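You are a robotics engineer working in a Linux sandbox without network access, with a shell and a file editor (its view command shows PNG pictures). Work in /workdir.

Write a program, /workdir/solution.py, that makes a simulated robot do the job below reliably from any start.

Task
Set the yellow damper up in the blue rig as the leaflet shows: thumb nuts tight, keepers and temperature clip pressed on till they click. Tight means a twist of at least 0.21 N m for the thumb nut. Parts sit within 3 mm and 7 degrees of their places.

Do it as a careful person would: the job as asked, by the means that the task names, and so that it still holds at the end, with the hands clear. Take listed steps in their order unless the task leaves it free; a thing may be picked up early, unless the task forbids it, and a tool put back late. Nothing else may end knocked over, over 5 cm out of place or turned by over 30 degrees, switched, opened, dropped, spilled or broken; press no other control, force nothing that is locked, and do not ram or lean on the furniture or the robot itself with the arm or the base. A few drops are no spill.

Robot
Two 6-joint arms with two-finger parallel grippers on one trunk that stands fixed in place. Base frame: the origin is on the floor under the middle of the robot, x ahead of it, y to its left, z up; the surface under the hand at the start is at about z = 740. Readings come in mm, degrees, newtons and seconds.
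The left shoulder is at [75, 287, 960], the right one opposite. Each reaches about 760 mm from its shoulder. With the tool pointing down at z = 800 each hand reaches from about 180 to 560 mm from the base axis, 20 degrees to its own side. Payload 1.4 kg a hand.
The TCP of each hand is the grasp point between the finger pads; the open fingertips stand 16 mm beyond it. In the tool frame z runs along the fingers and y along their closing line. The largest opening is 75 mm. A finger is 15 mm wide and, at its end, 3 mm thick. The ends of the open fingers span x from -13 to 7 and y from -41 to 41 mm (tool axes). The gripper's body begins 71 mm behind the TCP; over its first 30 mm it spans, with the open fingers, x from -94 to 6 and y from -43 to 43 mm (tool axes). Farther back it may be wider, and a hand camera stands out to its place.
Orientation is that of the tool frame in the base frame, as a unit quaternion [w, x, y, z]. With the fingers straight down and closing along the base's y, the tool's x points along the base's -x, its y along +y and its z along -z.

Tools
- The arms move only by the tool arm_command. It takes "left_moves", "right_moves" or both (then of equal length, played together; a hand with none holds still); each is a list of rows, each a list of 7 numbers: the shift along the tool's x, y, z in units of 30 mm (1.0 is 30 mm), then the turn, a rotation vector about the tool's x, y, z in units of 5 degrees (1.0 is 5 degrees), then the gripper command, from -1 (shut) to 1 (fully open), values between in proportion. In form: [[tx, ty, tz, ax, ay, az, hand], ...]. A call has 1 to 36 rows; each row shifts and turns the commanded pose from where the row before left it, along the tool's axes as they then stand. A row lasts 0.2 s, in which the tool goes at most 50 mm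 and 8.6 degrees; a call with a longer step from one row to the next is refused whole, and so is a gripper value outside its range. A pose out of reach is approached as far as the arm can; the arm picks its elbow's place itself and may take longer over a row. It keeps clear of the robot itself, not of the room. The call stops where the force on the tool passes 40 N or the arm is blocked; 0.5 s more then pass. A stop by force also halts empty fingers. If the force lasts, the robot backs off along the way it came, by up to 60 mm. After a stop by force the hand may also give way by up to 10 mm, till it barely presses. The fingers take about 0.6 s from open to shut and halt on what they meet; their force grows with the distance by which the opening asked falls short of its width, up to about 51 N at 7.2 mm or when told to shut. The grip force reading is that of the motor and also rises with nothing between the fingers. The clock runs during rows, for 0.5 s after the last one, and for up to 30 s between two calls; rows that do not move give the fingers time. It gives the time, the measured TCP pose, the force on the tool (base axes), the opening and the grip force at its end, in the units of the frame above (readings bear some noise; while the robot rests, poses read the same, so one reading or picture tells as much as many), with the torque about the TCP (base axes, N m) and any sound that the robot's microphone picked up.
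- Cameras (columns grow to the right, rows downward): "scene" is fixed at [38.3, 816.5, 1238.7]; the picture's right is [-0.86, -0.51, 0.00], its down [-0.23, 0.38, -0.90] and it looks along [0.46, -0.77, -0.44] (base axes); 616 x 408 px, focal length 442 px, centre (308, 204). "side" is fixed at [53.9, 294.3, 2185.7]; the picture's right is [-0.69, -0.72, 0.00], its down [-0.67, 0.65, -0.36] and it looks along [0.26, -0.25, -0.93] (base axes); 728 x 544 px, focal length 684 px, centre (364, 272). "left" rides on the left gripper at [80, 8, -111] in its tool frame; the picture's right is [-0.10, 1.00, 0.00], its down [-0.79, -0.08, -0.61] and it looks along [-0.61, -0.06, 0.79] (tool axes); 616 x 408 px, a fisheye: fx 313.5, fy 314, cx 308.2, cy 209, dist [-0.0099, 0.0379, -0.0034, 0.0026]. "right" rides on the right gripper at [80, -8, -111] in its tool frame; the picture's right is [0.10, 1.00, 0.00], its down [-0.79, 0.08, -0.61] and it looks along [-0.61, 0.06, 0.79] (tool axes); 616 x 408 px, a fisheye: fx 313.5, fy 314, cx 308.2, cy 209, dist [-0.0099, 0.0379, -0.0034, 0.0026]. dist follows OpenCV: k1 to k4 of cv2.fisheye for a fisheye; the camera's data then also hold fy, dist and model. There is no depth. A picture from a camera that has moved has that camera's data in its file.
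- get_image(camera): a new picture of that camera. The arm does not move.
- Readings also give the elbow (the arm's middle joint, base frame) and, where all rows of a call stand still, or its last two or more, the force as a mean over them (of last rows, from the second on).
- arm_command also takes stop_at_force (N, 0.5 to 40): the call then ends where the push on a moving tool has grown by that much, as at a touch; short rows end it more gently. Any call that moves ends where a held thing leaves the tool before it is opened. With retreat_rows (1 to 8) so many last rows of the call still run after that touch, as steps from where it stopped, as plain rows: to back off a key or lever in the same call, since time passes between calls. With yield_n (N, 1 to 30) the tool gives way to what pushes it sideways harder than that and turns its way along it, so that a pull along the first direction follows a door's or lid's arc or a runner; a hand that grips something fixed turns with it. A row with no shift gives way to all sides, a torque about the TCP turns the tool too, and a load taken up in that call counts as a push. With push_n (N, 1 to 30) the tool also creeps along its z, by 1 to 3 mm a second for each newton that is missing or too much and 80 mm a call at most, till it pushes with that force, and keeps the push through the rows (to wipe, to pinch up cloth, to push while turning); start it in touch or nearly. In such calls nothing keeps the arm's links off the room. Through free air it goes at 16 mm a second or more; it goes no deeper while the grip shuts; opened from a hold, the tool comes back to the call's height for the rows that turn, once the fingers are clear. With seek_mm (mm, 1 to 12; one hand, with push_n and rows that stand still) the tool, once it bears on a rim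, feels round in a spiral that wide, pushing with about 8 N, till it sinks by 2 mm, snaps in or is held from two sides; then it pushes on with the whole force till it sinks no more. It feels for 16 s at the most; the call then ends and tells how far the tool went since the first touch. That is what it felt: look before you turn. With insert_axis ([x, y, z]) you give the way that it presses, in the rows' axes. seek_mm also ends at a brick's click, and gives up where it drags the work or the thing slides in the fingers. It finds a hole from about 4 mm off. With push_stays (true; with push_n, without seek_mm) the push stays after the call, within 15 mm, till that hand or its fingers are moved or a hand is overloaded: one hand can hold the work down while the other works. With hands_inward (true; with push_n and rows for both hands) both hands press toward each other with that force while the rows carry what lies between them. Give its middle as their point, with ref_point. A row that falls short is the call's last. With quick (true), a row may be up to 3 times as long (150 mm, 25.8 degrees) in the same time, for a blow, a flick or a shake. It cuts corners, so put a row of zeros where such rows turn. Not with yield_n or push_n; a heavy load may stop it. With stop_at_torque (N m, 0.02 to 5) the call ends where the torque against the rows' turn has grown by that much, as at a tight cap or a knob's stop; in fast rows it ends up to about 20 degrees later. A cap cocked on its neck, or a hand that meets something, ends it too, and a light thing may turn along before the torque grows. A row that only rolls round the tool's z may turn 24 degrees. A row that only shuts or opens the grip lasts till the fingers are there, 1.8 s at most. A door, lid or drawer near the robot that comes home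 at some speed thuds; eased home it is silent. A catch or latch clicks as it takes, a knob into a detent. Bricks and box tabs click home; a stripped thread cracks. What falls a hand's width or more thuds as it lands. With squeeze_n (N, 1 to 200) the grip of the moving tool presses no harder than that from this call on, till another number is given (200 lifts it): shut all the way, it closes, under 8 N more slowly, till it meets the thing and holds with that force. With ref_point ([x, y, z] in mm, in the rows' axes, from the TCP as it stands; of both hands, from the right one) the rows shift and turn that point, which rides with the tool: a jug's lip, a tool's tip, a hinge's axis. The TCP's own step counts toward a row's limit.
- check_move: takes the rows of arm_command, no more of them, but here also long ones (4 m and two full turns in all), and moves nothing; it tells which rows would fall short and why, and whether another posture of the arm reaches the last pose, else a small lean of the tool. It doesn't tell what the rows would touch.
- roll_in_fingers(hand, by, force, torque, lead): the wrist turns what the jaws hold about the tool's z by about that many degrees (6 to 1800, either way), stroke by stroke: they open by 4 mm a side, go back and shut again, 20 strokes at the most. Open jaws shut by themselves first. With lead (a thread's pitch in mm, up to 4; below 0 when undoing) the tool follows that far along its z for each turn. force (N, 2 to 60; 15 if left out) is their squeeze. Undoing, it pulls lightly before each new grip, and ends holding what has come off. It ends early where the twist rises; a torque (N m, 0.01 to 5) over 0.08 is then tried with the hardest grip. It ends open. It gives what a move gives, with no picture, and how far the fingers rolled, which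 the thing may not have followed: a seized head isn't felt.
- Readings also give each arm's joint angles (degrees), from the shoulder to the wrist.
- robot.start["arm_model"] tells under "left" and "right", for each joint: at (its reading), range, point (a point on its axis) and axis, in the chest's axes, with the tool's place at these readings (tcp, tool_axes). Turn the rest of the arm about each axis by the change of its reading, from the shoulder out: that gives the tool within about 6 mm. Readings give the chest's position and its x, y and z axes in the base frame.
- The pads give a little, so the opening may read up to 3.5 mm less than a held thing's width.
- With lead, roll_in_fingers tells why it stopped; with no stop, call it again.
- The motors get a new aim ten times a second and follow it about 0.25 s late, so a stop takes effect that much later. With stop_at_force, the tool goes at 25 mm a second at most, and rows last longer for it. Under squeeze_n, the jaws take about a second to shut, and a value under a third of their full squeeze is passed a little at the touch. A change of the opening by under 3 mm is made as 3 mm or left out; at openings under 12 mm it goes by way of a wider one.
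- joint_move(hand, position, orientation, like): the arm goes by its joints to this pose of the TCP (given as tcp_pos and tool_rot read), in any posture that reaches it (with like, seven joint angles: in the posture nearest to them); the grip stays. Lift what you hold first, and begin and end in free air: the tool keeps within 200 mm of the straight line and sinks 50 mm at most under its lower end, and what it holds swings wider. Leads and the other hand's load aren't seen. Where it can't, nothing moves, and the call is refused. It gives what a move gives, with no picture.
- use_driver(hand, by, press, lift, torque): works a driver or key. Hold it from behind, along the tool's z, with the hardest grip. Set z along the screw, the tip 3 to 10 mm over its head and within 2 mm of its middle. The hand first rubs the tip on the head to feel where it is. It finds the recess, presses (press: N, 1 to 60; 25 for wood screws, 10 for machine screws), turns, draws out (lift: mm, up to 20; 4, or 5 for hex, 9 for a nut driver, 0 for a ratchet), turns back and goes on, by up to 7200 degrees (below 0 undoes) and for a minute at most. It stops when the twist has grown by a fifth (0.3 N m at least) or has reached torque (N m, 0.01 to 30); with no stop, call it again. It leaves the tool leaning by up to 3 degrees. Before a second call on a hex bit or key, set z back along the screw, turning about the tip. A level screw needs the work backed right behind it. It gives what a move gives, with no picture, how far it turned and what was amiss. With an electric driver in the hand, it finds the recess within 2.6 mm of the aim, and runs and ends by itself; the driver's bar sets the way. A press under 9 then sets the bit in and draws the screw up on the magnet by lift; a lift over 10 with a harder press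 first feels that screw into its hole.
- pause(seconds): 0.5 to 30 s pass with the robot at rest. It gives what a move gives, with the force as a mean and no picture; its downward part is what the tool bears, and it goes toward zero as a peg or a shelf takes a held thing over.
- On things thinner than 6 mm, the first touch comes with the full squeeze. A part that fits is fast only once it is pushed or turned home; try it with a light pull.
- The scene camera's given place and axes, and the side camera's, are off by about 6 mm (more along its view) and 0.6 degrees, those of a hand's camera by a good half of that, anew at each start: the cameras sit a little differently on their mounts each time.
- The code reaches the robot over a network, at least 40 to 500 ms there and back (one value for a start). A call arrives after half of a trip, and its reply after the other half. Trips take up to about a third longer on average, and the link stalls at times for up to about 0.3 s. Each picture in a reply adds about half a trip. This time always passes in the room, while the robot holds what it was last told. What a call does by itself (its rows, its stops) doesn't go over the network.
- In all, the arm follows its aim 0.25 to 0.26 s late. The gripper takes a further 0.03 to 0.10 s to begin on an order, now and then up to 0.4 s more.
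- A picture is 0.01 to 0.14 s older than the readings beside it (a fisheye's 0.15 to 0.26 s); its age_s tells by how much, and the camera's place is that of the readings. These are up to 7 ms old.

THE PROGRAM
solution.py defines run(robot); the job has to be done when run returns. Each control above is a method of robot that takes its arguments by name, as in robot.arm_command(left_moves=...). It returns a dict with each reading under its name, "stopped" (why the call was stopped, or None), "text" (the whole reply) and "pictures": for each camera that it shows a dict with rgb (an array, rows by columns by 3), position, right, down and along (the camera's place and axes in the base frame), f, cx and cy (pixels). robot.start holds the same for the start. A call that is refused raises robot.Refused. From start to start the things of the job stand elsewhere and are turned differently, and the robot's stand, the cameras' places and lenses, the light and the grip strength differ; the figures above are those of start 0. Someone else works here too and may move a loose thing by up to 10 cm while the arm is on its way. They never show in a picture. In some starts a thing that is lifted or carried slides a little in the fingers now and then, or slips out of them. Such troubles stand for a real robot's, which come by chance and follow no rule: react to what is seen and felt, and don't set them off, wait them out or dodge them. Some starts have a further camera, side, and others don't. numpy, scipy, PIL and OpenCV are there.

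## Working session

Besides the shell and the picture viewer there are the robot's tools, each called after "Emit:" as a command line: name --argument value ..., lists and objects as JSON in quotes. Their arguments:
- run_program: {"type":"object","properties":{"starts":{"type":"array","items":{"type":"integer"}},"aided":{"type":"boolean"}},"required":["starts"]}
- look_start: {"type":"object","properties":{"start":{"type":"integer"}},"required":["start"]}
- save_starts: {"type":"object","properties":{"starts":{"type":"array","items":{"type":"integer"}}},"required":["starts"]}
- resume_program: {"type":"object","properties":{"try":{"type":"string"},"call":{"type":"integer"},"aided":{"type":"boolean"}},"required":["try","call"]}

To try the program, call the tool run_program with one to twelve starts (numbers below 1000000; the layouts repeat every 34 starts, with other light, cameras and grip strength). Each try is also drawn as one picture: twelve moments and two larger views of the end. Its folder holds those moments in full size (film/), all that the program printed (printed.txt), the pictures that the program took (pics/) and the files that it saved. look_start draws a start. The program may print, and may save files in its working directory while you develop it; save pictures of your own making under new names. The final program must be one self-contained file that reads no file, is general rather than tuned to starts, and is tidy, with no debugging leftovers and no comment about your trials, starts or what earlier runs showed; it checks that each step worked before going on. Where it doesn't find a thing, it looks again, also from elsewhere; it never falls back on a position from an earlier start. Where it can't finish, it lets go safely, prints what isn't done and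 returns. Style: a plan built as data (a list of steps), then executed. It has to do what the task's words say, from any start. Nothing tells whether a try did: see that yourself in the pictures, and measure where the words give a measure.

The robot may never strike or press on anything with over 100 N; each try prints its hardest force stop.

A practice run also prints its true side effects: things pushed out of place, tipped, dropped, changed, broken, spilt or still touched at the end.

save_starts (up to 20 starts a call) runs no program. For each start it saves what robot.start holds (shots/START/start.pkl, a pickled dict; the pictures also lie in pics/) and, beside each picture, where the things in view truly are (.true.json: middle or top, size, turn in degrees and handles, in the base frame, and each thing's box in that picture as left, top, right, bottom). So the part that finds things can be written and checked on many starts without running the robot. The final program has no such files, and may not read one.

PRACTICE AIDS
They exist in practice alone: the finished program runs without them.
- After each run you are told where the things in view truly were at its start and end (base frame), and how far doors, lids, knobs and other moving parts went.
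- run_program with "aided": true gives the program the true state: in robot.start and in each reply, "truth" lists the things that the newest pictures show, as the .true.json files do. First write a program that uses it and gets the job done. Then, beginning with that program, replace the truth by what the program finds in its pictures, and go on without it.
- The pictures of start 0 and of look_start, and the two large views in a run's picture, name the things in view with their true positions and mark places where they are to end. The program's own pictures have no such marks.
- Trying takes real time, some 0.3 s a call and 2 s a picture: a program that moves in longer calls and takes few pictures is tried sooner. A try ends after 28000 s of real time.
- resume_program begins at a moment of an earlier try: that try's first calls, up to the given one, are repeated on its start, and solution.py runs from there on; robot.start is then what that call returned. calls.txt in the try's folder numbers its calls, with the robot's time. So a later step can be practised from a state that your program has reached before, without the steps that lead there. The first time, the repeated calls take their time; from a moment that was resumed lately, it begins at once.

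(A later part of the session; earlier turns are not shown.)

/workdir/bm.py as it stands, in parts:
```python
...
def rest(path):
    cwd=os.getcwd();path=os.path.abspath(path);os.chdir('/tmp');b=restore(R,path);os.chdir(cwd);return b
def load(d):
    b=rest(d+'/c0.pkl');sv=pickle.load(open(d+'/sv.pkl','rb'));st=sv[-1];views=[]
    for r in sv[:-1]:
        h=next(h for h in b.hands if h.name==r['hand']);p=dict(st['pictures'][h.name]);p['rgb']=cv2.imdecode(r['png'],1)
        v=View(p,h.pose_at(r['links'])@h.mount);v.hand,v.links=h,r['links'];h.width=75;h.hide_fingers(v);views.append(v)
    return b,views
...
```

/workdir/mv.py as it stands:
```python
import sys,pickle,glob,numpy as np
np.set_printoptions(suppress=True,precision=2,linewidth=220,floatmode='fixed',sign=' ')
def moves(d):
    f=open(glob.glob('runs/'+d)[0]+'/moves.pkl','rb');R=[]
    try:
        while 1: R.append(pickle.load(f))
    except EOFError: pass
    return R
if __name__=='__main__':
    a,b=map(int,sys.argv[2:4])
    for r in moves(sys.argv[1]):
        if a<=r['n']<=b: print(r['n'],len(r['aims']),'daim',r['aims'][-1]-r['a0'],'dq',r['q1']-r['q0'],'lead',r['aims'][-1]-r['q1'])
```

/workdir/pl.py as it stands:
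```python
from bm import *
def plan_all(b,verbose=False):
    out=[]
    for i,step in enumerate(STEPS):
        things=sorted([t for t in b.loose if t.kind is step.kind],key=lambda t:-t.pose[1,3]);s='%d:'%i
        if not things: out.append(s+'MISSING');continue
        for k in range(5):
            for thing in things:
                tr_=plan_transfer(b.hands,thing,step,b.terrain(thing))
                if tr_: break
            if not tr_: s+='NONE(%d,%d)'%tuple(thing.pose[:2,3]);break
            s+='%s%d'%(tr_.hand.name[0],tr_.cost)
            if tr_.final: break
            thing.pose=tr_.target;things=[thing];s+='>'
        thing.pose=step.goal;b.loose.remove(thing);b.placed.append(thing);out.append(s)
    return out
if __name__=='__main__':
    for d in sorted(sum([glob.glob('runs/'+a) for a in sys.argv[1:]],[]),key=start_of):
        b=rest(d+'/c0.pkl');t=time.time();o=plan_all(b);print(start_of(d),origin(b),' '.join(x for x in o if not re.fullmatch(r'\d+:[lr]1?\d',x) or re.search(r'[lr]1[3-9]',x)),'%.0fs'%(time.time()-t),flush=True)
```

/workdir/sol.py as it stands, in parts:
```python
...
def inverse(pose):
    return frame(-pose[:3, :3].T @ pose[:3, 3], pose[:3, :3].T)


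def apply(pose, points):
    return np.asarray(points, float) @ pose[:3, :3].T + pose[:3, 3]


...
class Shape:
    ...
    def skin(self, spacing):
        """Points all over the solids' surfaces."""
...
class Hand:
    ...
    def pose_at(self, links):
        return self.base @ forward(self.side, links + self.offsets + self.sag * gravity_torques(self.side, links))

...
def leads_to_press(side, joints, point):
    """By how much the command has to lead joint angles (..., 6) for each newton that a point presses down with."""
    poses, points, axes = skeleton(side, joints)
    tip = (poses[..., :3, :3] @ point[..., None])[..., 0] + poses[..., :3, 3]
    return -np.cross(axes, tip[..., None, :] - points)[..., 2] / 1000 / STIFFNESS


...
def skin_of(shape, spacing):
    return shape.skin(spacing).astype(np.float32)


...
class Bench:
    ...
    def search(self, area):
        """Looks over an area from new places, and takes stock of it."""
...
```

Emit:
run_program --starts '[12,19,22,24,28,29,30,31,32,33]' --aided true

```text
start 12: the program ran to its end; ended at 169 s after 84 calls; force stops 0; side effects: none; picture: runs/040_start12/film.png
truly, at the start (base frame, mm): load cell middle [701.0, 452.0, 775.0], turned -147.0 degrees; crosshead block middle [781.0, -282.0, 775.0], turned -41.0 degrees; test damper middle [385.0, 137.0, 758.0], turned 75.0 degrees; eye spacer middle [739.0, 308.0, 746.0], turned -110.0 degrees; eye bush middle [446.0, 318.0, 753.0], turned 57.0 degrees; eye washer middle [549.0, 433.0, 760.0], turned -110.0 degrees; load weight middle [410.0, -317.0, 747.0], turned 117.0 degrees; eye spacer middle [493.0, -148.0, 746.0], turned 4.0 degrees; eye bush middle [425.0, -193.0, 753.0], turned 126.0 degrees; eye washer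 middle [529.0, 376.0, 760.0], turned -110.0 degrees; load weight middle [554.0, -264.0, 747.0], turned -150.0 degrees; stroke sensor middle [466.0, 80.0, 748.0], turned -92.0 degrees; load saddle middle [384.0, -76.0, 762.0], turned 112.0 degrees; thumb nut middle [512.0, 228.0, 748.0], turned -42.0 degrees; sensor keeper middle [397.0, 318.0, 747.0], turned -57.0 degrees; thumb nut middle [477.0, -81.0, 748.0], turned 153.0 degrees
truly, at the end (base frame, mm): load cell middle [701.0, 452.0, 775.0], turned -147.0 degrees; crosshead block middle [781.0, -282.0, 775.0], turned -41.0 degrees; test damper middle [385.0, 137.0, 758.0], turned 75.0 degrees; eye spacer middle [739.0, 308.0, 746.0], turned -110.0 degrees; eye bush middle [446.0, 318.0, 753.0], turned 57.0 degrees; eye washer middle [549.0, 433.0, 760.0], turned -110.0 degrees; load weight middle [410.0, -317.0, 747.0], turned 117.0 degrees; eye spacer middle [493.0, -148.0, 746.0], turned 4.0 degrees; eye bush middle [425.0, -193.0, 753.0], turned 126.0 degrees; eye washer middle [529.0, 376.0, 760.0], turned -110.0 degrees; load weight middle [554.0, -264.0, 747.0], turned -150.0 degrees; stroke sensor middle [466.0, 80.0, 748.0], turned -92.0 degrees; load saddle middle [384.0, -76.0, 762.0], turned 112.0 degrees; thumb nut middle [512.0, 228.0, 748.0], turned -42.0 degrees; sensor keeper middle [397.0, 318.0, 747.0], turned -57.0 degrees; thumb nut middle [477.0, -81.0, 748.0], turned 153.0 degrees

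start 19: the program ran to its end; ended at 156 s after 84 calls; force stops 0; side effects: none; picture: runs/040_start19/film.png
truly, at the start (base frame, mm): load cell middle [674.0, 429.0, 775.0], turned 55.0 degrees; crosshead block middle [462.0, -273.0, 775.0], turned 151.0 degrees; test damper middle [343.0, 135.0, 758.0], turned -85.0 degrees; eye spacer middle [408.0, 291.0, 746.0], turned -169.0 degrees; eye bush middle [701.0, 511.0, 753.0], turned -94.0 degrees; eye washer middle [548.0, 523.0, 760.0], turned -73.0 degrees; load weight middle [607.0, -216.0, 747.0], turned -168.0 degrees; eye spacer middle [406.0, 144.0, 746.0], turned -172.0 degrees; eye bush middle [308.0, -84.0, 753.0], turned 122.0 degrees; eye washer middle [565.0, 466.0, 760.0], turned -73.0 degrees; load weight middle [459.0, -177.0, 747.0], turned 97.0 degrees; stroke sensor middle [586.0, 228.0, 748.0], turned -88.0 degrees; load saddle middle [611.0, -62.0, 762.0], turned -173.0 degrees; thumb nut middle [381.0, 350.0, 748.0], turned 158.0 degrees; sensor keeper middle [367.0, 483.0, 747.0], turned 69.0 degrees; thumb nut middle [327.0, -218.0, 748.0], turned -105.0 degrees
truly, at the end (base frame, mm): load cell middle [674.0, 429.0, 775.0], turned 55.0 degrees; crosshead block middle [462.0, -273.0, 775.0], turned 151.0 degrees; test damper middle [343.0, 135.0, 758.0], turned -85.0 degrees; eye spacer middle [408.0, 291.0, 746.0], turned -169.0 degrees; eye bush middle [701.0, 511.0, 753.0], turned -94.0 degrees; eye washer middle [548.0, 523.0, 760.0], turned -73.0 degrees; load weight middle [607.0, -216.0, 747.0], turned -168.0 degrees; eye spacer middle [406.0, 144.0, 746.0], turned -172.0 degrees; eye bush middle [308.0, -84.0, 753.0], turned 122.0 degrees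; eye washer middle [565.0, 466.0, 760.0], turned -73.0 degrees; load weight middle [459.0, -177.0, 747.0], turned 97.0 degrees; stroke sensor middle [586.0, 228.0, 748.0], turned -88.0 degrees; load saddle middle [611.0, -62.0, 762.0], turned -173.0 degrees; thumb nut middle [381.0, 350.0, 748.0], turned 158.0 degrees; sensor keeper middle [367.0, 483.0, 747.0], turned 69.0 degrees; thumb nut middle [327.0, -218.0, 748.0], turned -105.0 degrees

start 22: the program ran to its end; ended at 163 s after 84 calls; force stops 0; side effects: none; picture: runs/040_start22/film.png
truly, at the start (base frame, mm): load cell middle [383.0, 231.0, 775.0], turned -88.0 degrees; crosshead block middle [614.0, -297.0, 775.0], turned 17.0 degrees; test damper middle [301.0, 39.0, 758.0], turned -89.0 degrees; eye spacer middle [618.0, 202.0, 746.0], turned -143.0 degrees; eye bush middle [623.0, 74.0, 753.0], turned 170.0 degrees; eye washer middle [375.0, 419.0, 760.0], turned -67.0 degrees; load weight middle [357.0, -382.0, 747.0], turned 37.0 degrees; eye spacer middle [371.0, -166.0, 746.0], turned -133.0 degrees; eye bush middle [475.0, -252.0, 753.0], turned 67.0 degrees; eye washer middle [399.0, 364.0, 760.0], turned -67.0 degrees; load weight middle [471.0, -350.0, 747.0], turned 35.0 degrees; stroke sensor middle [350.0, 23.0, 748.0], turned 87.0 degrees; load saddle middle [367.0, -248.0, 762.0], turned -87.0 degrees; thumb nut middle [452.0, 542.0, 748.0], turned 62.0 degrees; sensor keeper middle [416.0, 95.0, 747.0], turned -75.0 degrees; thumb nut middle [615.0, -166.0, 748.0], turned -160.0 degrees
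truly, at the end (base frame, mm): load cell middle [383.0, 231.0, 775.0], turned -88.0 degrees; crosshead block middle [614.0, -297.0, 775.0], turned 17.0 degrees; test damper middle [301.0, 39.0, 758.0], turned -89.0 degrees; eye spacer middle [618.0, 202.0, 746.0], turned -143.0 degrees; eye bush middle [623.0, 74.0, 753.0], turned 170.0 degrees; eye washer middle [375.0, 419.0, 760.0], turned -67.0 degrees; load weight middle [357.0, -382.0, 747.0], turned 37.0 degrees; eye spacer middle [371.0, -166.0, 746.0], turned -133.0 degrees; eye bush middle [475.0, -252.0, 753.0], turned 67.0 degrees; eye washer middle [399.0, 364.0, 760.0], turned -67.0 degrees; load weight middle [471.0, -350.0, 747.0], turned 35.0 degrees; stroke sensor middle [350.0, 23.0, 748.0], turned 87.0 degrees; load saddle middle [367.0, -248.0, 762.0], turned -87.0 degrees; thumb nut middle [452.0, 542.0, 748.0], turned 62.0 degrees; sensor keeper middle [416.0, 95.0, 747.0], turned -75.0 degrees; thumb nut middle [615.0, -166.0, 748.0], turned -160.0 degrees

start 24: the program ran to its end; ended at 145 s after 84 calls; force stops 0; side effects: none; picture: runs/040_start24/film.png
truly, at the start (base frame, mm): load cell middle [295.0, 498.0, 775.0], turned 72.0 degrees; crosshead block middle [678.0, -283.0, 775.0], turned 0.0 degrees; test damper middle [269.0, 48.0, 758.0], turned 90.0 degrees; eye spacer middle [409.0, 105.0, 746.0], turned 159.0 degrees; eye bush middle [473.0, 403.0, 753.0], turned 97.0 degrees; eye washer middle [389.0, 454.0, 760.0], turned -93.0 degrees; load weight middle [271.0, -351.0, 747.0], turned -80.0 degrees; eye spacer middle [332.0, -183.0, 746.0], turned 102.0 degrees; eye bush middle [633.0, 4.0, 753.0], turned -10.0 degrees; eye washer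 middle [386.0, 394.0, 760.0], turned -93.0 degrees; load weight middle [423.0, -208.0, 747.0], turned 76.0 degrees; stroke sensor middle [339.0, 11.0, 748.0], turned -103.0 degrees; load saddle middle [633.0, -184.0, 762.0], turned 22.0 degrees; thumb nut middle [314.0, 346.0, 748.0], turned -123.0 degrees; sensor keeper middle [587.0, 323.0, 747.0], turned -26.0 degrees; thumb nut middle [452.0, -303.0, 748.0], turned 27.0 degrees
truly, at the end (base frame, mm): load cell middle [295.0, 498.0, 775.0], turned 72.0 degrees; crosshead block middle [678.0, -283.0, 775.0], turned 0.0 degrees; test damper middle [269.0, 48.0, 758.0], turned 90.0 degrees; eye spacer middle [409.0, 105.0, 746.0], turned 159.0 degrees; eye bush middle [473.0, 403.0, 753.0], turned 97.0 degrees; eye washer middle [389.0, 454.0, 760.0], turned -93.0 degrees; load weight middle [271.0, -351.0, 747.0], turned -80.0 degrees; eye spacer middle [332.0, -183.0, 746.0], turned 102.0 degrees; eye bush middle [633.0, 4.0, 753.0], turned -10.0 degrees; eye washer middle [386.0, 394.0, 760.0], turned -93.0 degrees; load weight middle [423.0, -208.0, 747.0], turned 76.0 degrees; stroke sensor middle [339.0, 11.0, 748.0], turned -103.0 degrees; load saddle middle [633.0, -184.0, 762.0], turned 22.0 degrees; thumb nut middle [314.0, 346.0, 748.0], turned -123.0 degrees; sensor keeper middle [587.0, 323.0, 747.0], turned -26.0 degrees; thumb nut middle [452.0, -303.0, 748.0], turned 27.0 degrees

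start 28: the program ran to its end; ended at 169 s after 84 calls; force stops 0; side effects: none; picture: runs/040_start28/film.png
truly, at the start (base frame, mm): load cell middle [696.0, 409.0, 775.0], turned -74.0 degrees; crosshead block middle [501.0, -343.0, 775.0], turned 160.0 degrees; test damper middle [300.0, 55.0, 758.0], turned 94.0 degrees; eye spacer middle [467.0, 411.0, 746.0], turned -78.0 degrees; eye bush middle [284.0, 230.0, 753.0], turned -177.0 degrees; eye washer middle [590.0, 447.0, 760.0], turned -100.0 degrees; load weight middle [319.0, -439.0, 747.0], turned 95.0 degrees; eye spacer middle [384.0, -170.0, 746.0], turned -39.0 degrees; eye bush middle [352.0, -295.0, 753.0], turned 117.0 degrees; eye washer middle [580.0, 388.0, 760.0], turned -100.0 degrees; load weight middle [296.0, -177.0, 747.0], turned 86.0 degrees; stroke sensor middle [397.0, 101.0, 748.0], turned -91.0 degrees; load saddle middle [641.0, -83.0, 762.0], turned -167.0 degrees; thumb nut middle [289.0, 439.0, 748.0], turned 27.0 degrees; sensor keeper middle [353.0, 513.0, 747.0], turned -4.0 degrees; thumb nut middle [388.0, -52.0, 748.0], turned -149.0 degrees
truly, at the end (base frame, mm): load cell middle [696.0, 409.0, 775.0], turned -74.0 degrees; crosshead block middle [501.0, -343.0, 775.0], turned 160.0 degrees; test damper middle [300.0, 55.0, 758.0], turned 94.0 degrees; eye spacer middle [467.0, 411.0, 746.0], turned -78.0 degrees; eye bush middle [284.0, 230.0, 753.0], turned -177.0 degrees; eye washer middle [590.0, 447.0, 760.0], turned -100.0 degrees; load weight middle [319.0, -439.0, 747.0], turned 95.0 degrees; eye spacer middle [384.0, -170.0, 746.0], turned -39.0 degrees; eye bush middle [352.0, -295.0, 753.0], turned 117.0 degrees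; eye washer middle [580.0, 388.0, 760.0], turned -100.0 degrees; load weight middle [296.0, -177.0, 747.0], turned 86.0 degrees; stroke sensor middle [397.0, 101.0, 748.0], turned -91.0 degrees; load saddle middle [641.0, -83.0, 762.0], turned -167.0 degrees; thumb nut middle [289.0, 439.0, 748.0], turned 27.0 degrees; sensor keeper middle [353.0, 513.0, 747.0], turned -4.0 degrees; thumb nut middle [388.0, -52.0, 748.0], turned -149.0 degrees

start 29: the program ran to its end; ended at 150 s after 84 calls; force stops 0; side effects: none; picture: runs/040_start29/film.png
truly, at the start (base frame, mm): load cell middle [575.0, 360.0, 775.0], turned -179.0 degrees; crosshead block middle [273.0, -227.0, 775.0], turned 158.0 degrees; test damper middle [263.0, 8.0, 758.0], turned -92.0 degrees; eye spacer middle [542.0, 243.0, 746.0], turned -171.0 degrees; eye bush middle [203.0, 56.0, 753.0], turned -169.0 degrees; eye washer middle [394.0, 439.0, 760.0], turned -104.0 degrees; load weight middle [264.0, -341.0, 747.0], turned 163.0 degrees; eye spacer middle [200.0, -63.0, 746.0], turned 138.0 degrees; eye bush middle [569.0, -198.0, 753.0], turned 47.0 degrees; eye washer middle [379.0, 381.0, 760.0], turned -104.0 degrees; load weight middle [343.0, -416.0, 747.0], turned 70.0 degrees; stroke sensor middle [335.0, -48.0, 748.0], turned 99.0 degrees; load saddle middle [369.0, -339.0, 762.0], turned 89.0 degrees; thumb nut middle [238.0, 213.0, 748.0], turned -143.0 degrees; sensor keeper middle [527.0, 304.0, 747.0], turned -38.0 degrees; thumb nut middle [472.0, -281.0, 748.0], turned 168.0 degrees
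truly, at the end (base frame, mm): load cell middle [575.0, 360.0, 775.0], turned -179.0 degrees; crosshead block middle [273.0, -227.0, 775.0], turned 158.0 degrees; test damper middle [263.0, 8.0, 758.0], turned -92.0 degrees; eye spacer middle [542.0, 243.0, 746.0], turned -171.0 degrees; eye bush middle [203.0, 56.0, 753.0], turned -169.0 degrees; eye washer middle [394.0, 439.0, 760.0], turned -104.0 degrees; load weight middle [264.0, -341.0, 747.0], turned 163.0 degrees; eye spacer middle [200.0, -63.0, 746.0], turned 138.0 degrees; eye bush middle [569.0, -198.0, 753.0], turned 47.0 degrees; eye washer middle [379.0, 381.0, 760.0], turned -104.0 degrees; load weight middle [343.0, -416.0, 747.0], turned 70.0 degrees; stroke sensor middle [335.0, -48.0, 748.0], turned 99.0 degrees; load saddle middle [369.0, -339.0, 762.0], turned 89.0 degrees; thumb nut middle [238.0, 213.0, 748.0], turned -143.0 degrees; sensor keeper middle [527.0, 304.0, 747.0], turned -38.0 degrees; thumb nut middle [472.0, -281.0, 748.0], turned 168.0 degrees

start 30: the program ran to its end; ended at 155 s after 84 calls; force stops 0; side effects: none; picture: runs/040_start30/film.png
truly, at the start (base frame, mm): load cell middle [438.0, 557.0, 775.0], turned -4.0 degrees; crosshead block middle [719.0, -159.0, 775.0], turned 123.0 degrees; test damper middle [272.0, 210.0, 758.0], turned -91.0 degrees; eye spacer middle [205.0, 120.0, 746.0], turned -37.0 degrees; eye bush middle [351.0, 592.0, 753.0], turned -80.0 degrees; eye washer middle [357.0, 485.0, 760.0], turned -74.0 degrees; load weight middle [421.0, -226.0, 747.0], turned 180.0 degrees; eye spacer middle [542.0, 12.0, 746.0], turned -12.0 degrees; eye bush middle [406.0, -299.0, 753.0], turned 86.0 degrees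; eye washer middle [373.0, 427.0, 760.0], turned -74.0 degrees; load weight middle [304.0, -294.0, 747.0], turned 77.0 degrees; stroke sensor middle [321.0, 108.0, 748.0], turned -88.0 degrees; load saddle middle [264.0, -71.0, 762.0], turned 59.0 degrees; thumb nut middle [338.0, 286.0, 748.0], turned 28.0 degrees; sensor keeper middle [468.0, 401.0, 747.0], turned 70.0 degrees; thumb nut middle [680.0, -280.0, 748.0], turned -136.0 degrees
truly, at the end (base frame, mm): load cell middle [438.0, 557.0, 775.0], turned -4.0 degrees; crosshead block middle [719.0, -159.0, 775.0], turned 123.0 degrees; test damper middle [272.0, 210.0, 758.0], turned -91.0 degrees; eye spacer middle [205.0, 120.0, 746.0], turned -37.0 degrees; eye bush middle [351.0, 592.0, 753.0], turned -80.0 degrees; eye washer middle [357.0, 485.0, 760.0], turned -74.0 degrees; load weight middle [421.0, -226.0, 747.0], turned 180.0 degrees; eye spacer middle [542.0, 12.0, 746.0], turned -12.0 degrees; eye bush middle [406.0, -299.0, 753.0], turned 86.0 degrees; eye washer middle [373.0, 427.0, 760.0], turned -74.0 degrees; load weight middle [304.0, -294.0, 747.0], turned 77.0 degrees; stroke sensor middle [321.0, 108.0, 748.0], turned -88.0 degrees; load saddle middle [264.0, -71.0, 762.0], turned 59.0 degrees; thumb nut middle [338.0, 286.0, 748.0], turned 28.0 degrees; sensor keeper middle [468.0, 401.0, 747.0], turned 70.0 degrees; thumb nut middle [680.0, -280.0, 748.0], turned -136.0 degrees

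start 31: the program ran to its end; ended at 175 s after 84 calls; force stops 0; side effects: none; picture: runs/040_start31/film.png
truly, at the start (base frame, mm): load cell middle [586.0, 130.0, 775.0], turned -80.0 degrees; crosshead block middle [524.0, -294.0, 775.0], turned 133.0 degrees; test damper middle [251.0, 121.0, 758.0], turned -90.0 degrees; eye spacer middle [251.0, 461.0, 746.0], turned 156.0 degrees; eye bush middle [446.0, 586.0, 753.0], turned 67.0 degrees; eye washer middle [321.0, 478.0, 760.0], turned -86.0 degrees; load weight middle [234.0, -217.0, 747.0], turned 4.0 degrees; eye spacer middle [322.0, -266.0, 746.0], turned -133.0 degrees; eye bush middle [610.0, 23.0, 753.0], turned -61.0 degrees; eye washer middle [325.0, 418.0, 760.0], turned -86.0 degrees; load weight middle [348.0, -179.0, 747.0], turned -22.0 degrees; stroke sensor middle [316.0, 119.0, 748.0], turned -89.0 degrees; load saddle middle [553.0, -177.0, 762.0], turned -40.0 degrees; thumb nut middle [199.0, 116.0, 748.0], turned 165.0 degrees; sensor keeper middle [231.0, 512.0, 747.0], turned -135.0 degrees; thumb nut middle [380.0, -251.0, 748.0], turned -121.0 degrees
truly, at the end (base frame, mm): load cell middle [586.0, 130.0, 775.0], turned -80.0 degrees; crosshead block middle [524.0, -294.0, 775.0], turned 133.0 degrees; test damper middle [251.0, 121.0, 758.0], turned -90.0 degrees; eye spacer middle [251.0, 461.0, 746.0], turned 156.0 degrees; eye bush middle [446.0, 586.0, 753.0], turned 67.0 degrees; eye washer middle [321.0, 478.0, 760.0], turned -86.0 degrees; load weight middle [234.0, -217.0, 747.0], turned 4.0 degrees; eye spacer middle [322.0, -266.0, 746.0], turned -133.0 degrees; eye bush middle [610.0, 23.0, 753.0], turned -61.0 degrees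; eye washer middle [325.0, 418.0, 760.0], turned -86.0 degrees; load weight middle [348.0, -179.0, 747.0], turned -22.0 degrees; stroke sensor middle [316.0, 119.0, 748.0], turned -89.0 degrees; load saddle middle [553.0, -177.0, 762.0], turned -40.0 degrees; thumb nut middle [199.0, 116.0, 748.0], turned 165.0 degrees; sensor keeper middle [231.0, 512.0, 747.0], turned -135.0 degrees; thumb nut middle [380.0, -251.0, 748.0], turned -121.0 degrees

start 32: the program ran to its end; ended at 145 s after 84 calls; force stops 0; side effects: none; picture: runs/040_start32/film.png
truly, at the start (base frame, mm): load cell middle [545.0, 522.0, 775.0], turned -86.0 degrees; crosshead block middle [628.0, -176.0, 775.0], turned 22.0 degrees; test damper middle [328.0, 50.0, 758.0], turned -93.0 degrees; eye spacer middle [265.0, -20.0, 746.0], turned -151.0 degrees; eye bush middle [346.0, 487.0, 753.0], turned 64.0 degrees; eye washer middle [458.0, 451.0, 760.0], turned -86.0 degrees; load weight middle [284.0, -315.0, 747.0], turned 31.0 degrees; eye spacer middle [470.0, -334.0, 746.0], turned 23.0 degrees; eye bush middle [531.0, -310.0, 753.0], turned 168.0 degrees; eye washer middle [462.0, 391.0, 760.0], turned -86.0 degrees; load weight middle [760.0, -219.0, 747.0], turned 176.0 degrees; stroke sensor middle [393.0, 118.0, 748.0], turned 92.0 degrees; load saddle middle [454.0, -230.0, 762.0], turned -164.0 degrees; thumb nut middle [568.0, 376.0, 748.0], turned -9.0 degrees; sensor keeper middle [569.0, 420.0, 747.0], turned 56.0 degrees; thumb nut middle [515.0, -241.0, 748.0], turned 70.0 degrees
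truly, at the end (base frame, mm): load cell middle [545.0, 522.0, 775.0], turned -86.0 degrees; crosshead block middle [628.0, -176.0, 775.0], turned 22.0 degrees; test damper middle [328.0, 50.0, 758.0], turned -93.0 degrees; eye spacer middle [265.0, -20.0, 746.0], turned -151.0 degrees; eye bush middle [346.0, 487.0, 753.0], turned 64.0 degrees; eye washer middle [458.0, 451.0, 760.0], turned -86.0 degrees; load weight middle [284.0, -315.0, 747.0], turned 31.0 degrees; eye spacer middle [470.0, -334.0, 746.0], turned 23.0 degrees; eye bush middle [531.0, -310.0, 753.0], turned 168.0 degrees; eye washer middle [462.0, 391.0, 760.0], turned -86.0 degrees; load weight middle [760.0, -219.0, 747.0], turned 176.0 degrees; stroke sensor middle [393.0, 118.0, 748.0], turned 92.0 degrees; load saddle middle [454.0, -230.0, 762.0], turned -164.0 degrees; thumb nut middle [568.0, 376.0, 748.0], turned -9.0 degrees; sensor keeper middle [569.0, 420.0, 747.0], turned 56.0 degrees; thumb nut middle [515.0, -241.0, 748.0], turned 70.0 degrees

start 33: the program ran to its end; ended at 148 s after 84 calls; force stops 0; side effects: none; picture: runs/040_start33/film.png
truly, at the start (base frame, mm): load cell middle [479.0, 644.0, 775.0], turned -4.0 degrees; crosshead block middle [409.0, -130.0, 775.0], turned -96.0 degrees; test damper middle [297.0, 177.0, 758.0], turned -90.0 degrees; eye spacer middle [275.0, 425.0, 746.0], turned -73.0 degrees; eye bush middle [352.0, 289.0, 753.0], turned 161.0 degrees; eye washer middle [386.0, 457.0, 760.0], turned -117.0 degrees; load weight middle [426.0, -314.0, 747.0], turned 137.0 degrees; eye spacer middle [488.0, -106.0, 746.0], turned 57.0 degrees; eye bush middle [316.0, -252.0, 753.0], turned 98.0 degrees; eye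 washer middle [359.0, 403.0, 760.0], turned -117.0 degrees; load weight middle [729.0, -178.0, 747.0], turned 70.0 degrees; stroke sensor middle [352.0, -27.0, 748.0], turned -89.0 degrees; load saddle middle [580.0, -178.0, 762.0], turned 171.0 degrees; thumb nut middle [451.0, 550.0, 748.0], turned -16.0 degrees; sensor keeper middle [396.0, 519.0, 747.0], turned -62.0 degrees; thumb nut middle [356.0, 133.0, 748.0], turned 115.0 degrees
truly, at the end (base frame, mm): load cell middle [479.0, 644.0, 775.0], turned -4.0 degrees; crosshead block middle [409.0, -130.0, 775.0], turned -96.0 degrees; test damper middle [297.0, 177.0, 758.0], turned -90.0 degrees; eye spacer middle [275.0, 425.0, 746.0], turned -73.0 degrees; eye bush middle [352.0, 289.0, 753.0], turned 161.0 degrees; eye washer middle [386.0, 457.0, 760.0], turned -117.0 degrees; load weight middle [426.0, -314.0, 747.0], turned 137.0 degrees; eye spacer middle [488.0, -106.0, 746.0], turned 57.0 degrees; eye bush middle [316.0, -252.0, 753.0], turned 98.0 degrees; eye washer middle [359.0, 403.0, 760.0], turned -117.0 degrees; load weight middle [729.0, -178.0, 747.0], turned 70.0 degrees; stroke sensor middle [352.0, -27.0, 748.0], turned -89.0 degrees; load saddle middle [580.0, -178.0, 762.0], turned 171.0 degrees; thumb nut middle [451.0, 550.0, 748.0], turned -16.0 degrees; sensor keeper middle [396.0, 519.0, 747.0], turned -62.0 degrees; thumb nut middle [356.0, 133.0, 748.0], turned 115.0 degrees
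```

```bash
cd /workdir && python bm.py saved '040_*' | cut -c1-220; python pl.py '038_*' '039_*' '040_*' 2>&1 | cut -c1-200
```

```text
runs/040_start12 [615.   77.8] missing [] bad [] leaflet [(array([166.,  29.]), 0)]
runs/040_start19 [515.  127.8] missing [] bad [] leaflet [(array([161., -17.]), -7)]
runs/040_start22 [515.   77.8] missing [] bad [] leaflet [(array([158., -18.]), 3)]
runs/040_start24 [515.   77.8] missing [] bad [] leaflet [(array([170., -93.]), 1)]
runs/040_start28 [515.   77.8] missing [] bad [] leaflet [(array([189., -53.]), 0)]
runs/040_start29 [465.   27.8] missing [] bad [] leaflet [(array([178.,   8.]), -8)]
runs/040_start30 [465.  127.8] missing [] bad [] leaflet [(array([160.,  16.]), 9)]
runs/040_start31 [465.  127.8] missing [] bad [] leaflet [(array([191., -69.]), 1)]
runs/040_start32 [515.   77.8] missing [] bad [] leaflet [(array([180.,  55.]), -8)]
runs/040_start33 [515.  177.8] missing [] bad [] leaflet [(array([157.,  54.]), -6)]
0 [515.  -22.2] 14:l46>l30 15:r21 14s
1 [415.  177.8] 4:l45>l15 12:l14 14:l46>l28>l5 9s
2 [565.   77.8] 0:l25>l4 14:l34>l11 17:NONE(88,-176) 10s
3 [465.  177.8] 0:l20 4:l29>l7 14:l48>l28>l5 13s
4 [465.   77.8] 1:r16 4:l28>l3 14:l28>l5 7s
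5 [515.  -22.2] 14:l46>l30>l9 10s
6 [565.  127.8] 0:l26>l5 14:l38>l11 15:r20 12s
7 [465.   77.8] 12:l21 14:l28>l5 7s
8 [515.  127.8] 1:r23>r5 14:l43>l28>l6 15s
9 [465.   27.8] 10:l13 14:l43>l27>l5 10s
10 [465.  -22.2] 11:l20>r4 14:l47>r29>l6 10s
11 [465.   27.8] 1:r22>r3 14:l28>l5 11s
12 [615.   77.8] 1:r16 2:l18 14:l57>l39>l17 11s
13 [515.   27.8] 12:l17 14:l32>l7 7s
14 [515.   27.8] 0:l13 11:l13 14:l29>l8 7s
15 [615.   77.8] 0:l27>l6 1:r30>r8 8:l13 11:r34>l13 13:NONE(101,142) 14:l43>l19 15:r15 17:r21 16s
16 [465.   27.8] 12:l17 14:l43>r27>l5 10s
17 [465.   77.8] 10:r21 14:l27>l5 16:r14 7s
18 [515.   77.8] 1:r24>r4 13:NONE(91,-29) 14:l47>l28>l6 17s
19 [515.  127.8] 0:l13 5:l14 11:NONE(70,100) 14:l33>l7 15:r20>l3 10s
20 [415.   77.8] 4:r33>r6 10:r18 13:MISSING 14:l28>l5 17:r15 7s
21 [465.  127.8] 0:l21>l3 4:NONE(-245,0) 13:r24 14:l32>l5 10s
22 [515.   77.8] 5:l14 6:NONE(108,-3) 11:l20>r5 12:l14 14:l31>l6 9s
23 [465.  127.8] 14:l34>l5 7s
24 [515.   77.8] 1:r13 13:NONE(108,-156) 14:l51>r28>l5 11s
25 [565.   77.8] 0:l22>l4 1:r18 13:NONE(93,-130) 14:l48>l32>l10 19s
26 [465.  127.8] 13:l14 14:l48>r27>l5 15:l14 9s
27 [465.   77.8] 14:l43>l27>l5 9s
28 [515.   77.8] 14:l44>l28>l6 15:r23>l3 13s
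29 [465.   27.8] 3:r13 11:r21>r5 14:l44>r27>l5 10s
30 [465.  127.8] 1:r26>r4 14:l46>l27>l5 12s
31 [465.  127.8] 9:l17 14:l31>l6 6s
32 [515.   77.8] 11:l15 14:l47>l29>l7 16:r13 10s
33 [515.  177.8] 14:l30>l7 15:r19>l2 8s
```

```bash
cd /workdir && grep -h 'left the tool' runs/0[0-3]*/calls.log | cut -c1-200; grep -E '^(27[7-9]|28[0-1]) ' runs/039_start17/calls.log | cut -c1-330; grep -A12 '^\[2[67][0-9] .*== spacer' runs/039_start17/log.txt | cut -c1-170 | head -14; echo; grep -B7 -A3 'slid too far' runs/039_start13/log.txt runs/039_start27/log.txt -h | grep -v 'rig step\|base step'| cut -c1-170;  echo; grep -B8 -A2 '^\[297 ' runs/039_start14/log.txt | cut -c1-150;  python mv.py 039_start14 289 297 | cut -c1-200
```

```text
280 arm_command 485.3 right [232.2, -112.8, 792.7] F[-0.4, -0.2, -1.0] T[0.05, 0.0, 0.02] w0.0 {'right_moves': 6} stopped in row 6 (right hand): the held thing left the tool; the commanded pose is now
277 arm_command 480.6 right [225.4, -117.2, 761.3] F[1.3, -0.5, -1.4] T[0.07, 0.01, 0.01] w39.0 {'right_moves': 5} 
278 arm_command 482.3 right [227.3, -115.4, 763.5] F[0.4, -0.4, -1.6] T[0.03, 0.04, 0.04] w39.0 {'right_moves': 5} 
279 arm_command 483.5 right [227.8, -114.9, 763.7] F[1.7, 0.7, -0.4] T[0.0, 0.04, 0.0] w28.4 {'right_moves': 2} 
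280 arm_command 485.3 right [232.2, -112.8, 792.7] F[-0.4, -0.2, -1.0] T[0.05, 0.0, 0.02] w0.0 {'right_moves': 6} stopped in row 6 (right hand): the held thing left the tool; the commanded pose is now the measured one
281 joint_move 486.1 right [231.7, -113.3, 792.7] F[-0.5, 0.2, 0.7] T[0.0, 0.0, -0.01] w0.0 {} 
[264 454] == spacer on the crosshead pin right 9.38 29 True 0.00 pitch -15.00 at [-0.  0. 11.] [-238.55 -194.81   -0.  ]
[270 468] pick look step [ 1.15  0.96 -0.   -0.    0.    0.  ] sup 0.73 n 151
[279 484] shut 28.40 29 [ 0.96  1.4   0.31 -0.03 -0.31 -0.24]
[280 485] SETBACK stopped in row 6 (right hand): the held thing left the tool; the commanded pose is now the measured one
[300 512] missing []
[300 512] == spacer on the crosshead pin right 8.99 29 True 0.00 pitch -15.00 at [ 0.  0. 11.] [-232.57 -190.58   -0.  ]
[304 518] pick look step [-0.01  0.3   0.01 -0.   -0.   -0.  ] sup 0.71 n 152
[307 523] shut 28.30 29 [-0.74  0.93 -0.51 -0.06 -0.08  0.44]
[312 532] held step [-0.35  0.6  -0.63 -0.83 -0.49  0.02] sup 0.71 n 100
[312 532] rig step [ 0.45  0.38  0.09  0.04 -0.19 -0.04] sup 0.78 n 450
[312 532] base step [ 0.06  0.17  0.   -0.   -0.    0.02] sup 0.70 n 207
[316 536] held step [-0.36  0.61 -0.63 -0.77 -0.44 -0.01] sup 0.68 n 100
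[316 536] rig step [ 0.25  0.3  -0.13  0.   -0.08 -0.02] sup 0.79 n 452

[406 740] after step [-0.3   0.05 -0.03 -0.02 -0.11 -0.  ] sup 0.57 n 103
[406 740] STEP 5 ok cpu 2.92 [([513.0, 176.0, 806.0], 107.0, 0, [793.0, 820.0]), ([649.0, -98.0, 753.0], 33.0, 0, [740.0, 767.0])]
[406 740] checkpoint c6
[406 740] == bush in the eye on the crosshead pin right 11.36 29 True 0.00 pitch 45.00 at [ 0.  0. 24.] [ 134.55 -125.71   -0.  ]
[412 758] pick look step [ 0.51 -0.74 -0.27 -0.    0.    0.  ] sup 0.65 n 201
[418 768] shut 27.70 29 [-0.65  0.32 -0.11  1.01 -0.22  0.29]
[423 775] held step [-2.76 -1.83  2.63 -0.21 -0.09  0.  ] sup 0.68 n 146
[423 775] SETBACK it has slid too far in the fingers
[429 785] held step [-0.1  -0.04  0.   -0.05  0.   -0.  ] sup 0.67 n 146
[432 790] dip [0.27 0.2  0.  ] [ 4.33 -0.08 -0.19 -0.08] -> [ 1.47  0.21 -0.73] [-0.7  0.4  4.1]
[435 795] == bush in the eye on the crosshead pin right 2.96 29 True 0.00 pitch 22.50 at [ 0.  0. 24.] [ -18.48 -319.49    0.  ]
--
[522 1050] SETBACK stopped in row 11 (left hand): the force on the tool passed its limit at 43 N (the readings are from after the stop); the commanded pose is now the mea
[542 1081] missing ['thumb nut']
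[618 1228] missing ['thumb nut']
[618 1228] == thumb nut tight on the load cell pin left 4.48 30 True 120.00 pitch 15.00 at [ 0.   0.  11.5] [-202.51 -254.22    0.  ]
[623 1242] pick look step [ 1.23 -0.64  0.43 -0.    0.    0.  ] sup 0.46 n 157
[631 1258] shut 29.20 30 [ 0.27  0.03  0.39 -0.16 -0.18  0.11]
[636 1270] held step [-0.58 -1.26  3.5  -2.4   1.5   0.01] sup 0.58 n 97
[636 1270] SETBACK it has slid too far in the fingers
[642 1284] held step [ 1.13 -3.18 -2.69 -4.66 -1.05 -0.03] sup 0.56 n 100
[649 1298] dip [-0.17  0.3   0.  ] [ 3.9   0.39 -0.38 -0.09] -> [ 0.   -0.67  0.05] [-1.9  5.2  3. ]
[652 1303] == thumb nut tight on the load cell pin left 4.71 30 True 120.00 pitch 22.50 at [-0.  -0.  11.5] [-202.49 -254.93    0.  ]

[270 559] checkpoint c4
[270 559] == damper on both pins left 9.59 36 True 0.00 pitch -7.50 at [ 0. 25. 15.] [-186.61  -38.68   -0.  ]
[277 581] pick look step [ 1.52 -0.05 -0.2  -0.    0.   -0.07] sup 0.58 n 232
[288 603] shut 35.50 36 [ 0.55 -1.56  0.04 -0.09 -0.26  0.14]
[294 618] held step [ 0.27  1.17  0.46  0.03  0.02 -0.08] sup 0.55 n 125
[294 618] rig step [ 0.62 -0.27  0.85 -0.12 -0.15 -0.03] sup 0.80 n 311
[294 618] base step [0. 0. 0. 0. 0. 0.] sup 0.00 n 0
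[294 618] base step [0. 0. 0. 0. 0. 0.] sup 0.00 n 0
[297 624] SETBACK something is in the hand's way
[304 642] held step [ -0.67  -3.37  -2.02 -10.21   2.89   0.57] sup 0.50 n 128
[327 686] dip [0.65 0.09 0.  ] [ 7.06  0.08  0.08 -0.27] -> [0.65 0.45 3.75] [-3.6  4.7 -0.6]
289 6 daim [-0.20 -2.53 -3.81  6.00  0.04 -0.30] dq [-0.20 -1.06 -1.50  2.48 -0.80 -0.10] lead [-0.10 -3.21 -2.77  3.03  0.48 -0.04]
292 41 daim [-36.79  -5.65  -1.46   1.50 -10.52 145.48] dq [-36.74  -6.82  -2.00   4.92  -7.38 144.70] lead [-0.17 -2.05 -1.35 -0.89 -2.64  0.73]
295 6 daim [ 0.99  1.09 -2.35 -3.32 -3.26  0.67] dq [ 0.33  0.36 -1.02  0.31 -0.42 -0.10] lead [ 0.47 -1.31 -2.68 -4.52 -5.49  1.51]
296 3 daim [ 0.36  0.00  0.00 -2.84 -2.30  0.52] dq [ 0.02  0.04 -0.08 -0.30 -0.60 -0.00] lead [ 0.80 -1.35 -2.61 -7.06 -7.19  2.03]
297 3 daim [ 0.35  0.00  0.00 -2.72 -1.85  0.61] dq [ 0.01  0.25 -0.50  0.17 -0.07 -0.09] lead [ 1.15 -1.60 -2.11 -9.95 -8.97  2.74]
```

```bash
cd /workdir && cat > t9.py <<'E'
import glob,re,collections
# number of dips per final placement, and large in-hand slides
C=collections.defaultdict(list)
for d in sorted(glob.glob('runs/039_*')):
    cur=None
    for l in open(d+'/log.txt'):
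        m=re.match(r'\[(\d+) \d+\] == (\w+)',l)
        if m:
            cur=[0,d[-2:]] if ' True ' in l else None
            if cur: C[m.group(2)].append(cur)
            name=m.group(2)
        elif '] dip ' in l and cur: cur[0]+=1
        elif '] held step' in l:
            v=[float(x) for x in re.search(r'step \[([^\]]*)\]',l).group(1).split()]
            if max(map(abs,v[:3]))>2 or max(map(abs,v[3:]))>3: print(d[-2:],name,l.strip()[:110])
for k,v in C.items(): print(k,[c[0] for c in v if c[0]])
E
python t9.py
```

```text
13 bush [423 775] held step [-2.76 -1.83  2.63 -0.21 -0.09  0.  ] sup 0.68 n 146
14 damper [304 642] held step [ -0.67  -3.37  -2.02 -10.21   2.89   0.57] sup 0.50 n 128
18 keeper [784 1638] held step [-0.28 -0.13  3.47 -0.07  0.11 -0.  ] sup 0.54 n 41
20 washer [654 1151] held step [ 0.22  0.01 -1.12  1.9   5.19 -0.06] sup 0.54 n 108
20 washer [699 1226] held step [ 0.94 -0.31 -2.15 -2.85 -9.52  0.06] sup 0.70 n 111
20 washer [726 1264] held step [-0.16 -0.05 -0.62 -1.97 -6.74 -0.03] sup 0.64 n 114
20 washer [758 1319] held step [ 0.66  0.09 -4.44  0.23  1.17 -0.01] sup 0.29 n 108
20 washer [765 1329] held step [ 1.79 -0.81  2.2   4.   15.95  0.14] sup 0.67 n 103
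20 thumb [942 1702] held step [-1.35  0.6  -7.86  1.46  2.26 -0.06] sup 0.61 n 112
26 crosshead [272 510] held step [-0.94  0.1  -3.46  0.1   0.81  0.41] sup 0.51 n 292
26 keeper [898 1782] held step [ 0.64  1.25  3.42  0.69 -0.18 -0.  ] sup 0.67 n 40
27 thumb [636 1270] held step [-0.58 -1.26  3.5  -2.4   1.5   0.01] sup 0.58 n 97
27 thumb [642 1284] held step [ 1.13 -3.18 -2.69 -4.66 -1.05 -0.03] sup 0.56 n 100
load [2, 2, 1, 1, 1, 2, 1, 4, 1, 1, 1, 1]
crosshead [1, 1, 1, 1, 6, 1, 1, 1, 1, 1, 9, 1, 1]
spacer [1, 2, 2, 1, 1, 1, 1, 1, 1, 1, 1, 2, 1, 1, 1, 1, 1, 1, 1, 2, 1, 2, 1, 1]
damper [2, 1, 2, 2, 2, 2, 2, 2, 2, 2, 2, 2]
bush [1, 1, 1, 2, 2, 1, 1, 2, 1, 1, 1, 1, 1, 7, 1, 2, 1, 2, 1, 2]
washer [1, 1, 1, 2, 1, 1, 1, 1, 1, 1, 1, 1, 3, 1, 1, 1, 2, 1, 1, 1, 1, 1, 1]
thumb [1, 1, 1, 2, 1, 1, 1, 1, 1, 4, 1, 1, 1, 1, 1, 1, 2, 1, 1, 1, 1]
sensor [1, 1, 2, 1, 2, 1, 1, 1]
keeper [1, 2, 1, 1, 1, 1, 1, 1, 1, 2, 1, 2]
temperature [1, 1, 1, 1]
saddle [1, 1, 1, 1]
first [1, 2, 1, 1]
second [1, 1, 1, 1]
```

```bash
cd /workdir && grep -B9 -A4 -m1 "doesn't sit" runs/039_start17/log.txt | cut -c1-150; ls runs/039_start17/o | tr '\n' ' ' | cut -c200-420; python - <<'E'
import cv2,numpy as np
ims=[cv2.resize(cv2.imread('/workdir/runs/039_start%d/o/%04d.jpg'%a),None,fx=.62,fy=.62,interpolation=cv2.INTER_AREA) for a in ((14,294),(14,304))]
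cv2.imwrite('/workdir/v/a.png',np.hstack(ims))
E
```

```text
[392 667] down [ 0.3  -1.61  3.36 -0.13  0.31  0.05] [-6.6  7.9  3.3]
[399 677] rig step [ 0.45 -0.12 -0.41 -0.03 -0.17 -0.02] sup 0.83 n 351
[403 684] rig step [ 0.56 -0.31 -0.12 -0.07 -0.03  0.12] sup 0.78 n 810
[403 684] after step [-4.46  1.24 -3.25  0.06 -0.15  0.48] sup 0.47 n 685
[403 684] after step [-4.46  1.24 -3.25  0.06 -0.15  0.48] sup 0.47 n 685
[407 691] rig step [ 0.1  -0.04 -0.53 -0.   -0.09 -0.01] sup 0.82 n 370
[411 698] rig step [ 0.34 -0.47 -0.25  0.   -0.07  0.08] sup 0.77 n 611
[411 698] after step [-3.47 -0.18 -5.79 -0.11 -0.12 -0.66] sup 0.30 n 638
[411 698] after step [-3.47 -0.18 -5.79 -0.11 -0.12 -0.66] sup 0.30 n 638
[411 698] SETBACK it doesn't sit in its place
[415 704] rig step [ 0.29 -0.02  0.33 -0.03 -0.15  0.08] sup 0.83 n 352
[419 710] rig step [ 0.2  -0.73 -0.06 -0.08 -0.04  0.01] sup 0.75 n 703
[419 710] on pins? [0.28, 0.28, 0.28, 0.29, 0.3, 0.3, 0.33, 0.37, 0.35, 0.35, 0.36, 0.36, 0.36, 0.34]
[435 735] missing ['damper']
336.jpg 0348.jpg 0356.jpg 0369.jpg 0399.jpg 0403.jpg 0407.jpg 0411.jpg 0415.jpg 0419.jpg 
```

View /workdir/v/a.png

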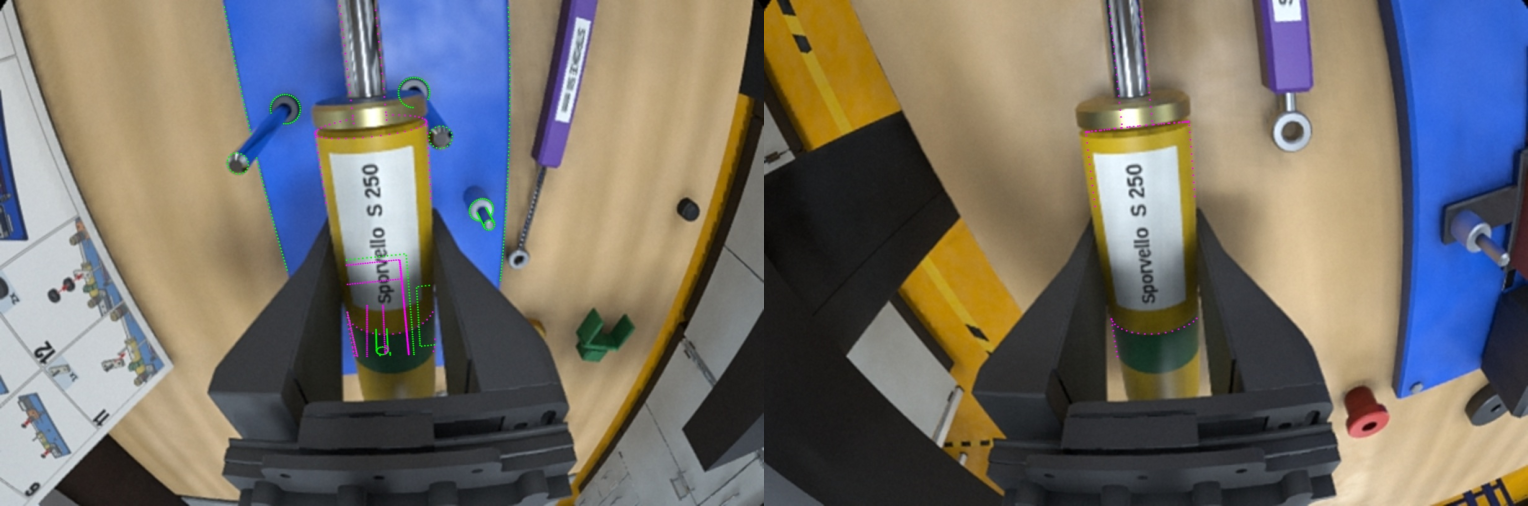

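```bash
cd /workdir && cat > t9.py <<'E'
from bm import *
from mv import moves
import collections
P=[];W=collections.defaultdict(list)
for d in sorted(glob.glob('runs/039_*')):
    cs=sorted((pickle.load(open(f,'rb'))[0],f) for f in glob.glob(d+'/c[0-9]*.pkl'));M=moves(d[5:])
    names=[(int(m.group(1)),m.group(2)) for m in (re.match(r'\[(\d+) \d+\] == (\w+ \w+)',l) for l in open(d+'/log.txt')) if m]
    for (n0,f),(n1,_) in zip(cs,cs[1:]+[(1e9,0)]):
        b=rest(f);pts=np.vstack([RIG.skin(2.)]+[apply(t.pose,skin_of(t.kind.shape,2.)) for t in b.placed]);pts=pts[pts[:,2]>30]
        for i,m in enumerate(M):
            if n0<m['n']<=n1:
                h=next(h for h in b.hands if h.name==m['hand']);L=apply(inverse(h.pose_at(m['q1'])),pts);L[:,1]=np.abs(L[:,1])-m['w']/2
                L=L[(L[:,0]>-110)&(L[:,0]<25)&(L[:,2]>-65)&(L[:,2]<17)&(L[:,1]>0)&(L[:,1]<30)]
                P.append(np.c_[L,np.full(len(L),int(d[-2:])*10000+m['n'])])
                if len(m['aims'])>14 and 3<m['w']<62 and abs(M[i-1]['w']-m['w'])<1 and len(M[i-1]['aims'])==6 and not m['touch']:
                    u=leads_to_press(h.side,m['q0']+h.offsets,FINGER_END)*STIFFNESS;l=m['load']*STIFFNESS
                    if M[i-2]['w']<M[i-3]['w']-4: W[[x for n,x in names if n<m['n']][-1]].append(-(l@u)/(u@u))
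P=np.vstack(P);P=P[~((P[:,3]>170340)&(P[:,3]<170400))]
print('nearest x behind the finger; rows z, cols y 0-4,4-8,8-12,12-18,18-30')
for z in range(15,-65,-10):
    out=[]
    for a,c in ((0,4),(4,8),(8,12),(12,18),(18,30)):
        Q=P[(P[:,2]<=z)&(P[:,2]>z-10)&(P[:,1]>a)&(P[:,1]<=c)&(P[:,0]<0)]
        out.append('%6.0f (%d)'%tuple(Q[Q[:,0].argmax(),[0,3]]) if len(Q) else '     -         ')
    print(z,*out)
for k,v in W.items(): print(k,len(v),np.median(v).round(1),np.std(v).round(1))
E
python t9.py
```

```text
nearest x behind the finger; rows z, cols y 0-4,4-8,8-12,12-18,18-30
15     -0 (230638)     -1 (230401)     -0 (230402)     -0 (230401)     -0 (230400)
5    -34 (150309)    -30 (150269)    -28 (180301)    -28 (270283)     -0 (200271)
-5    -38 (150309)    -35 (160260)    -33 (180301)    -32 (180301)     -1 (200268)
-15    -42 (160276)    -38 (160260)    -37 (160263)    -36 (230243)     -6 (200272)
-25    -62 (180790)    -63 (180794)    -66 (180798)    -46 (130908)    -12 (200272)
-35    -62 (180798)    -63 (180798)    -64 (180798)    -60 (160964)    -16 (200272)
-45    -80 (180797)    -78 (180797)    -78 (180797)    -78 (180797)      -         
-55      -               -               -               -               -         
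crosshead on 14 2.7 0.4
spacer on 12 1.3 0.4
washer on 17 0.9 0.4
thumb nut 16 1.4 0.5
keeper on 8 0.6 0.6
temperature clip 5 0.9 0.5
saddle on 4 1.2 0.2
first weight 4 2.6 0.1
second weight 4 2.4 0.3
load cell 11 3.1 0.4
damper on 10 7.1 0.6
bush in 9 0.6 0.4
sensor on 2 0.9 0.6
```

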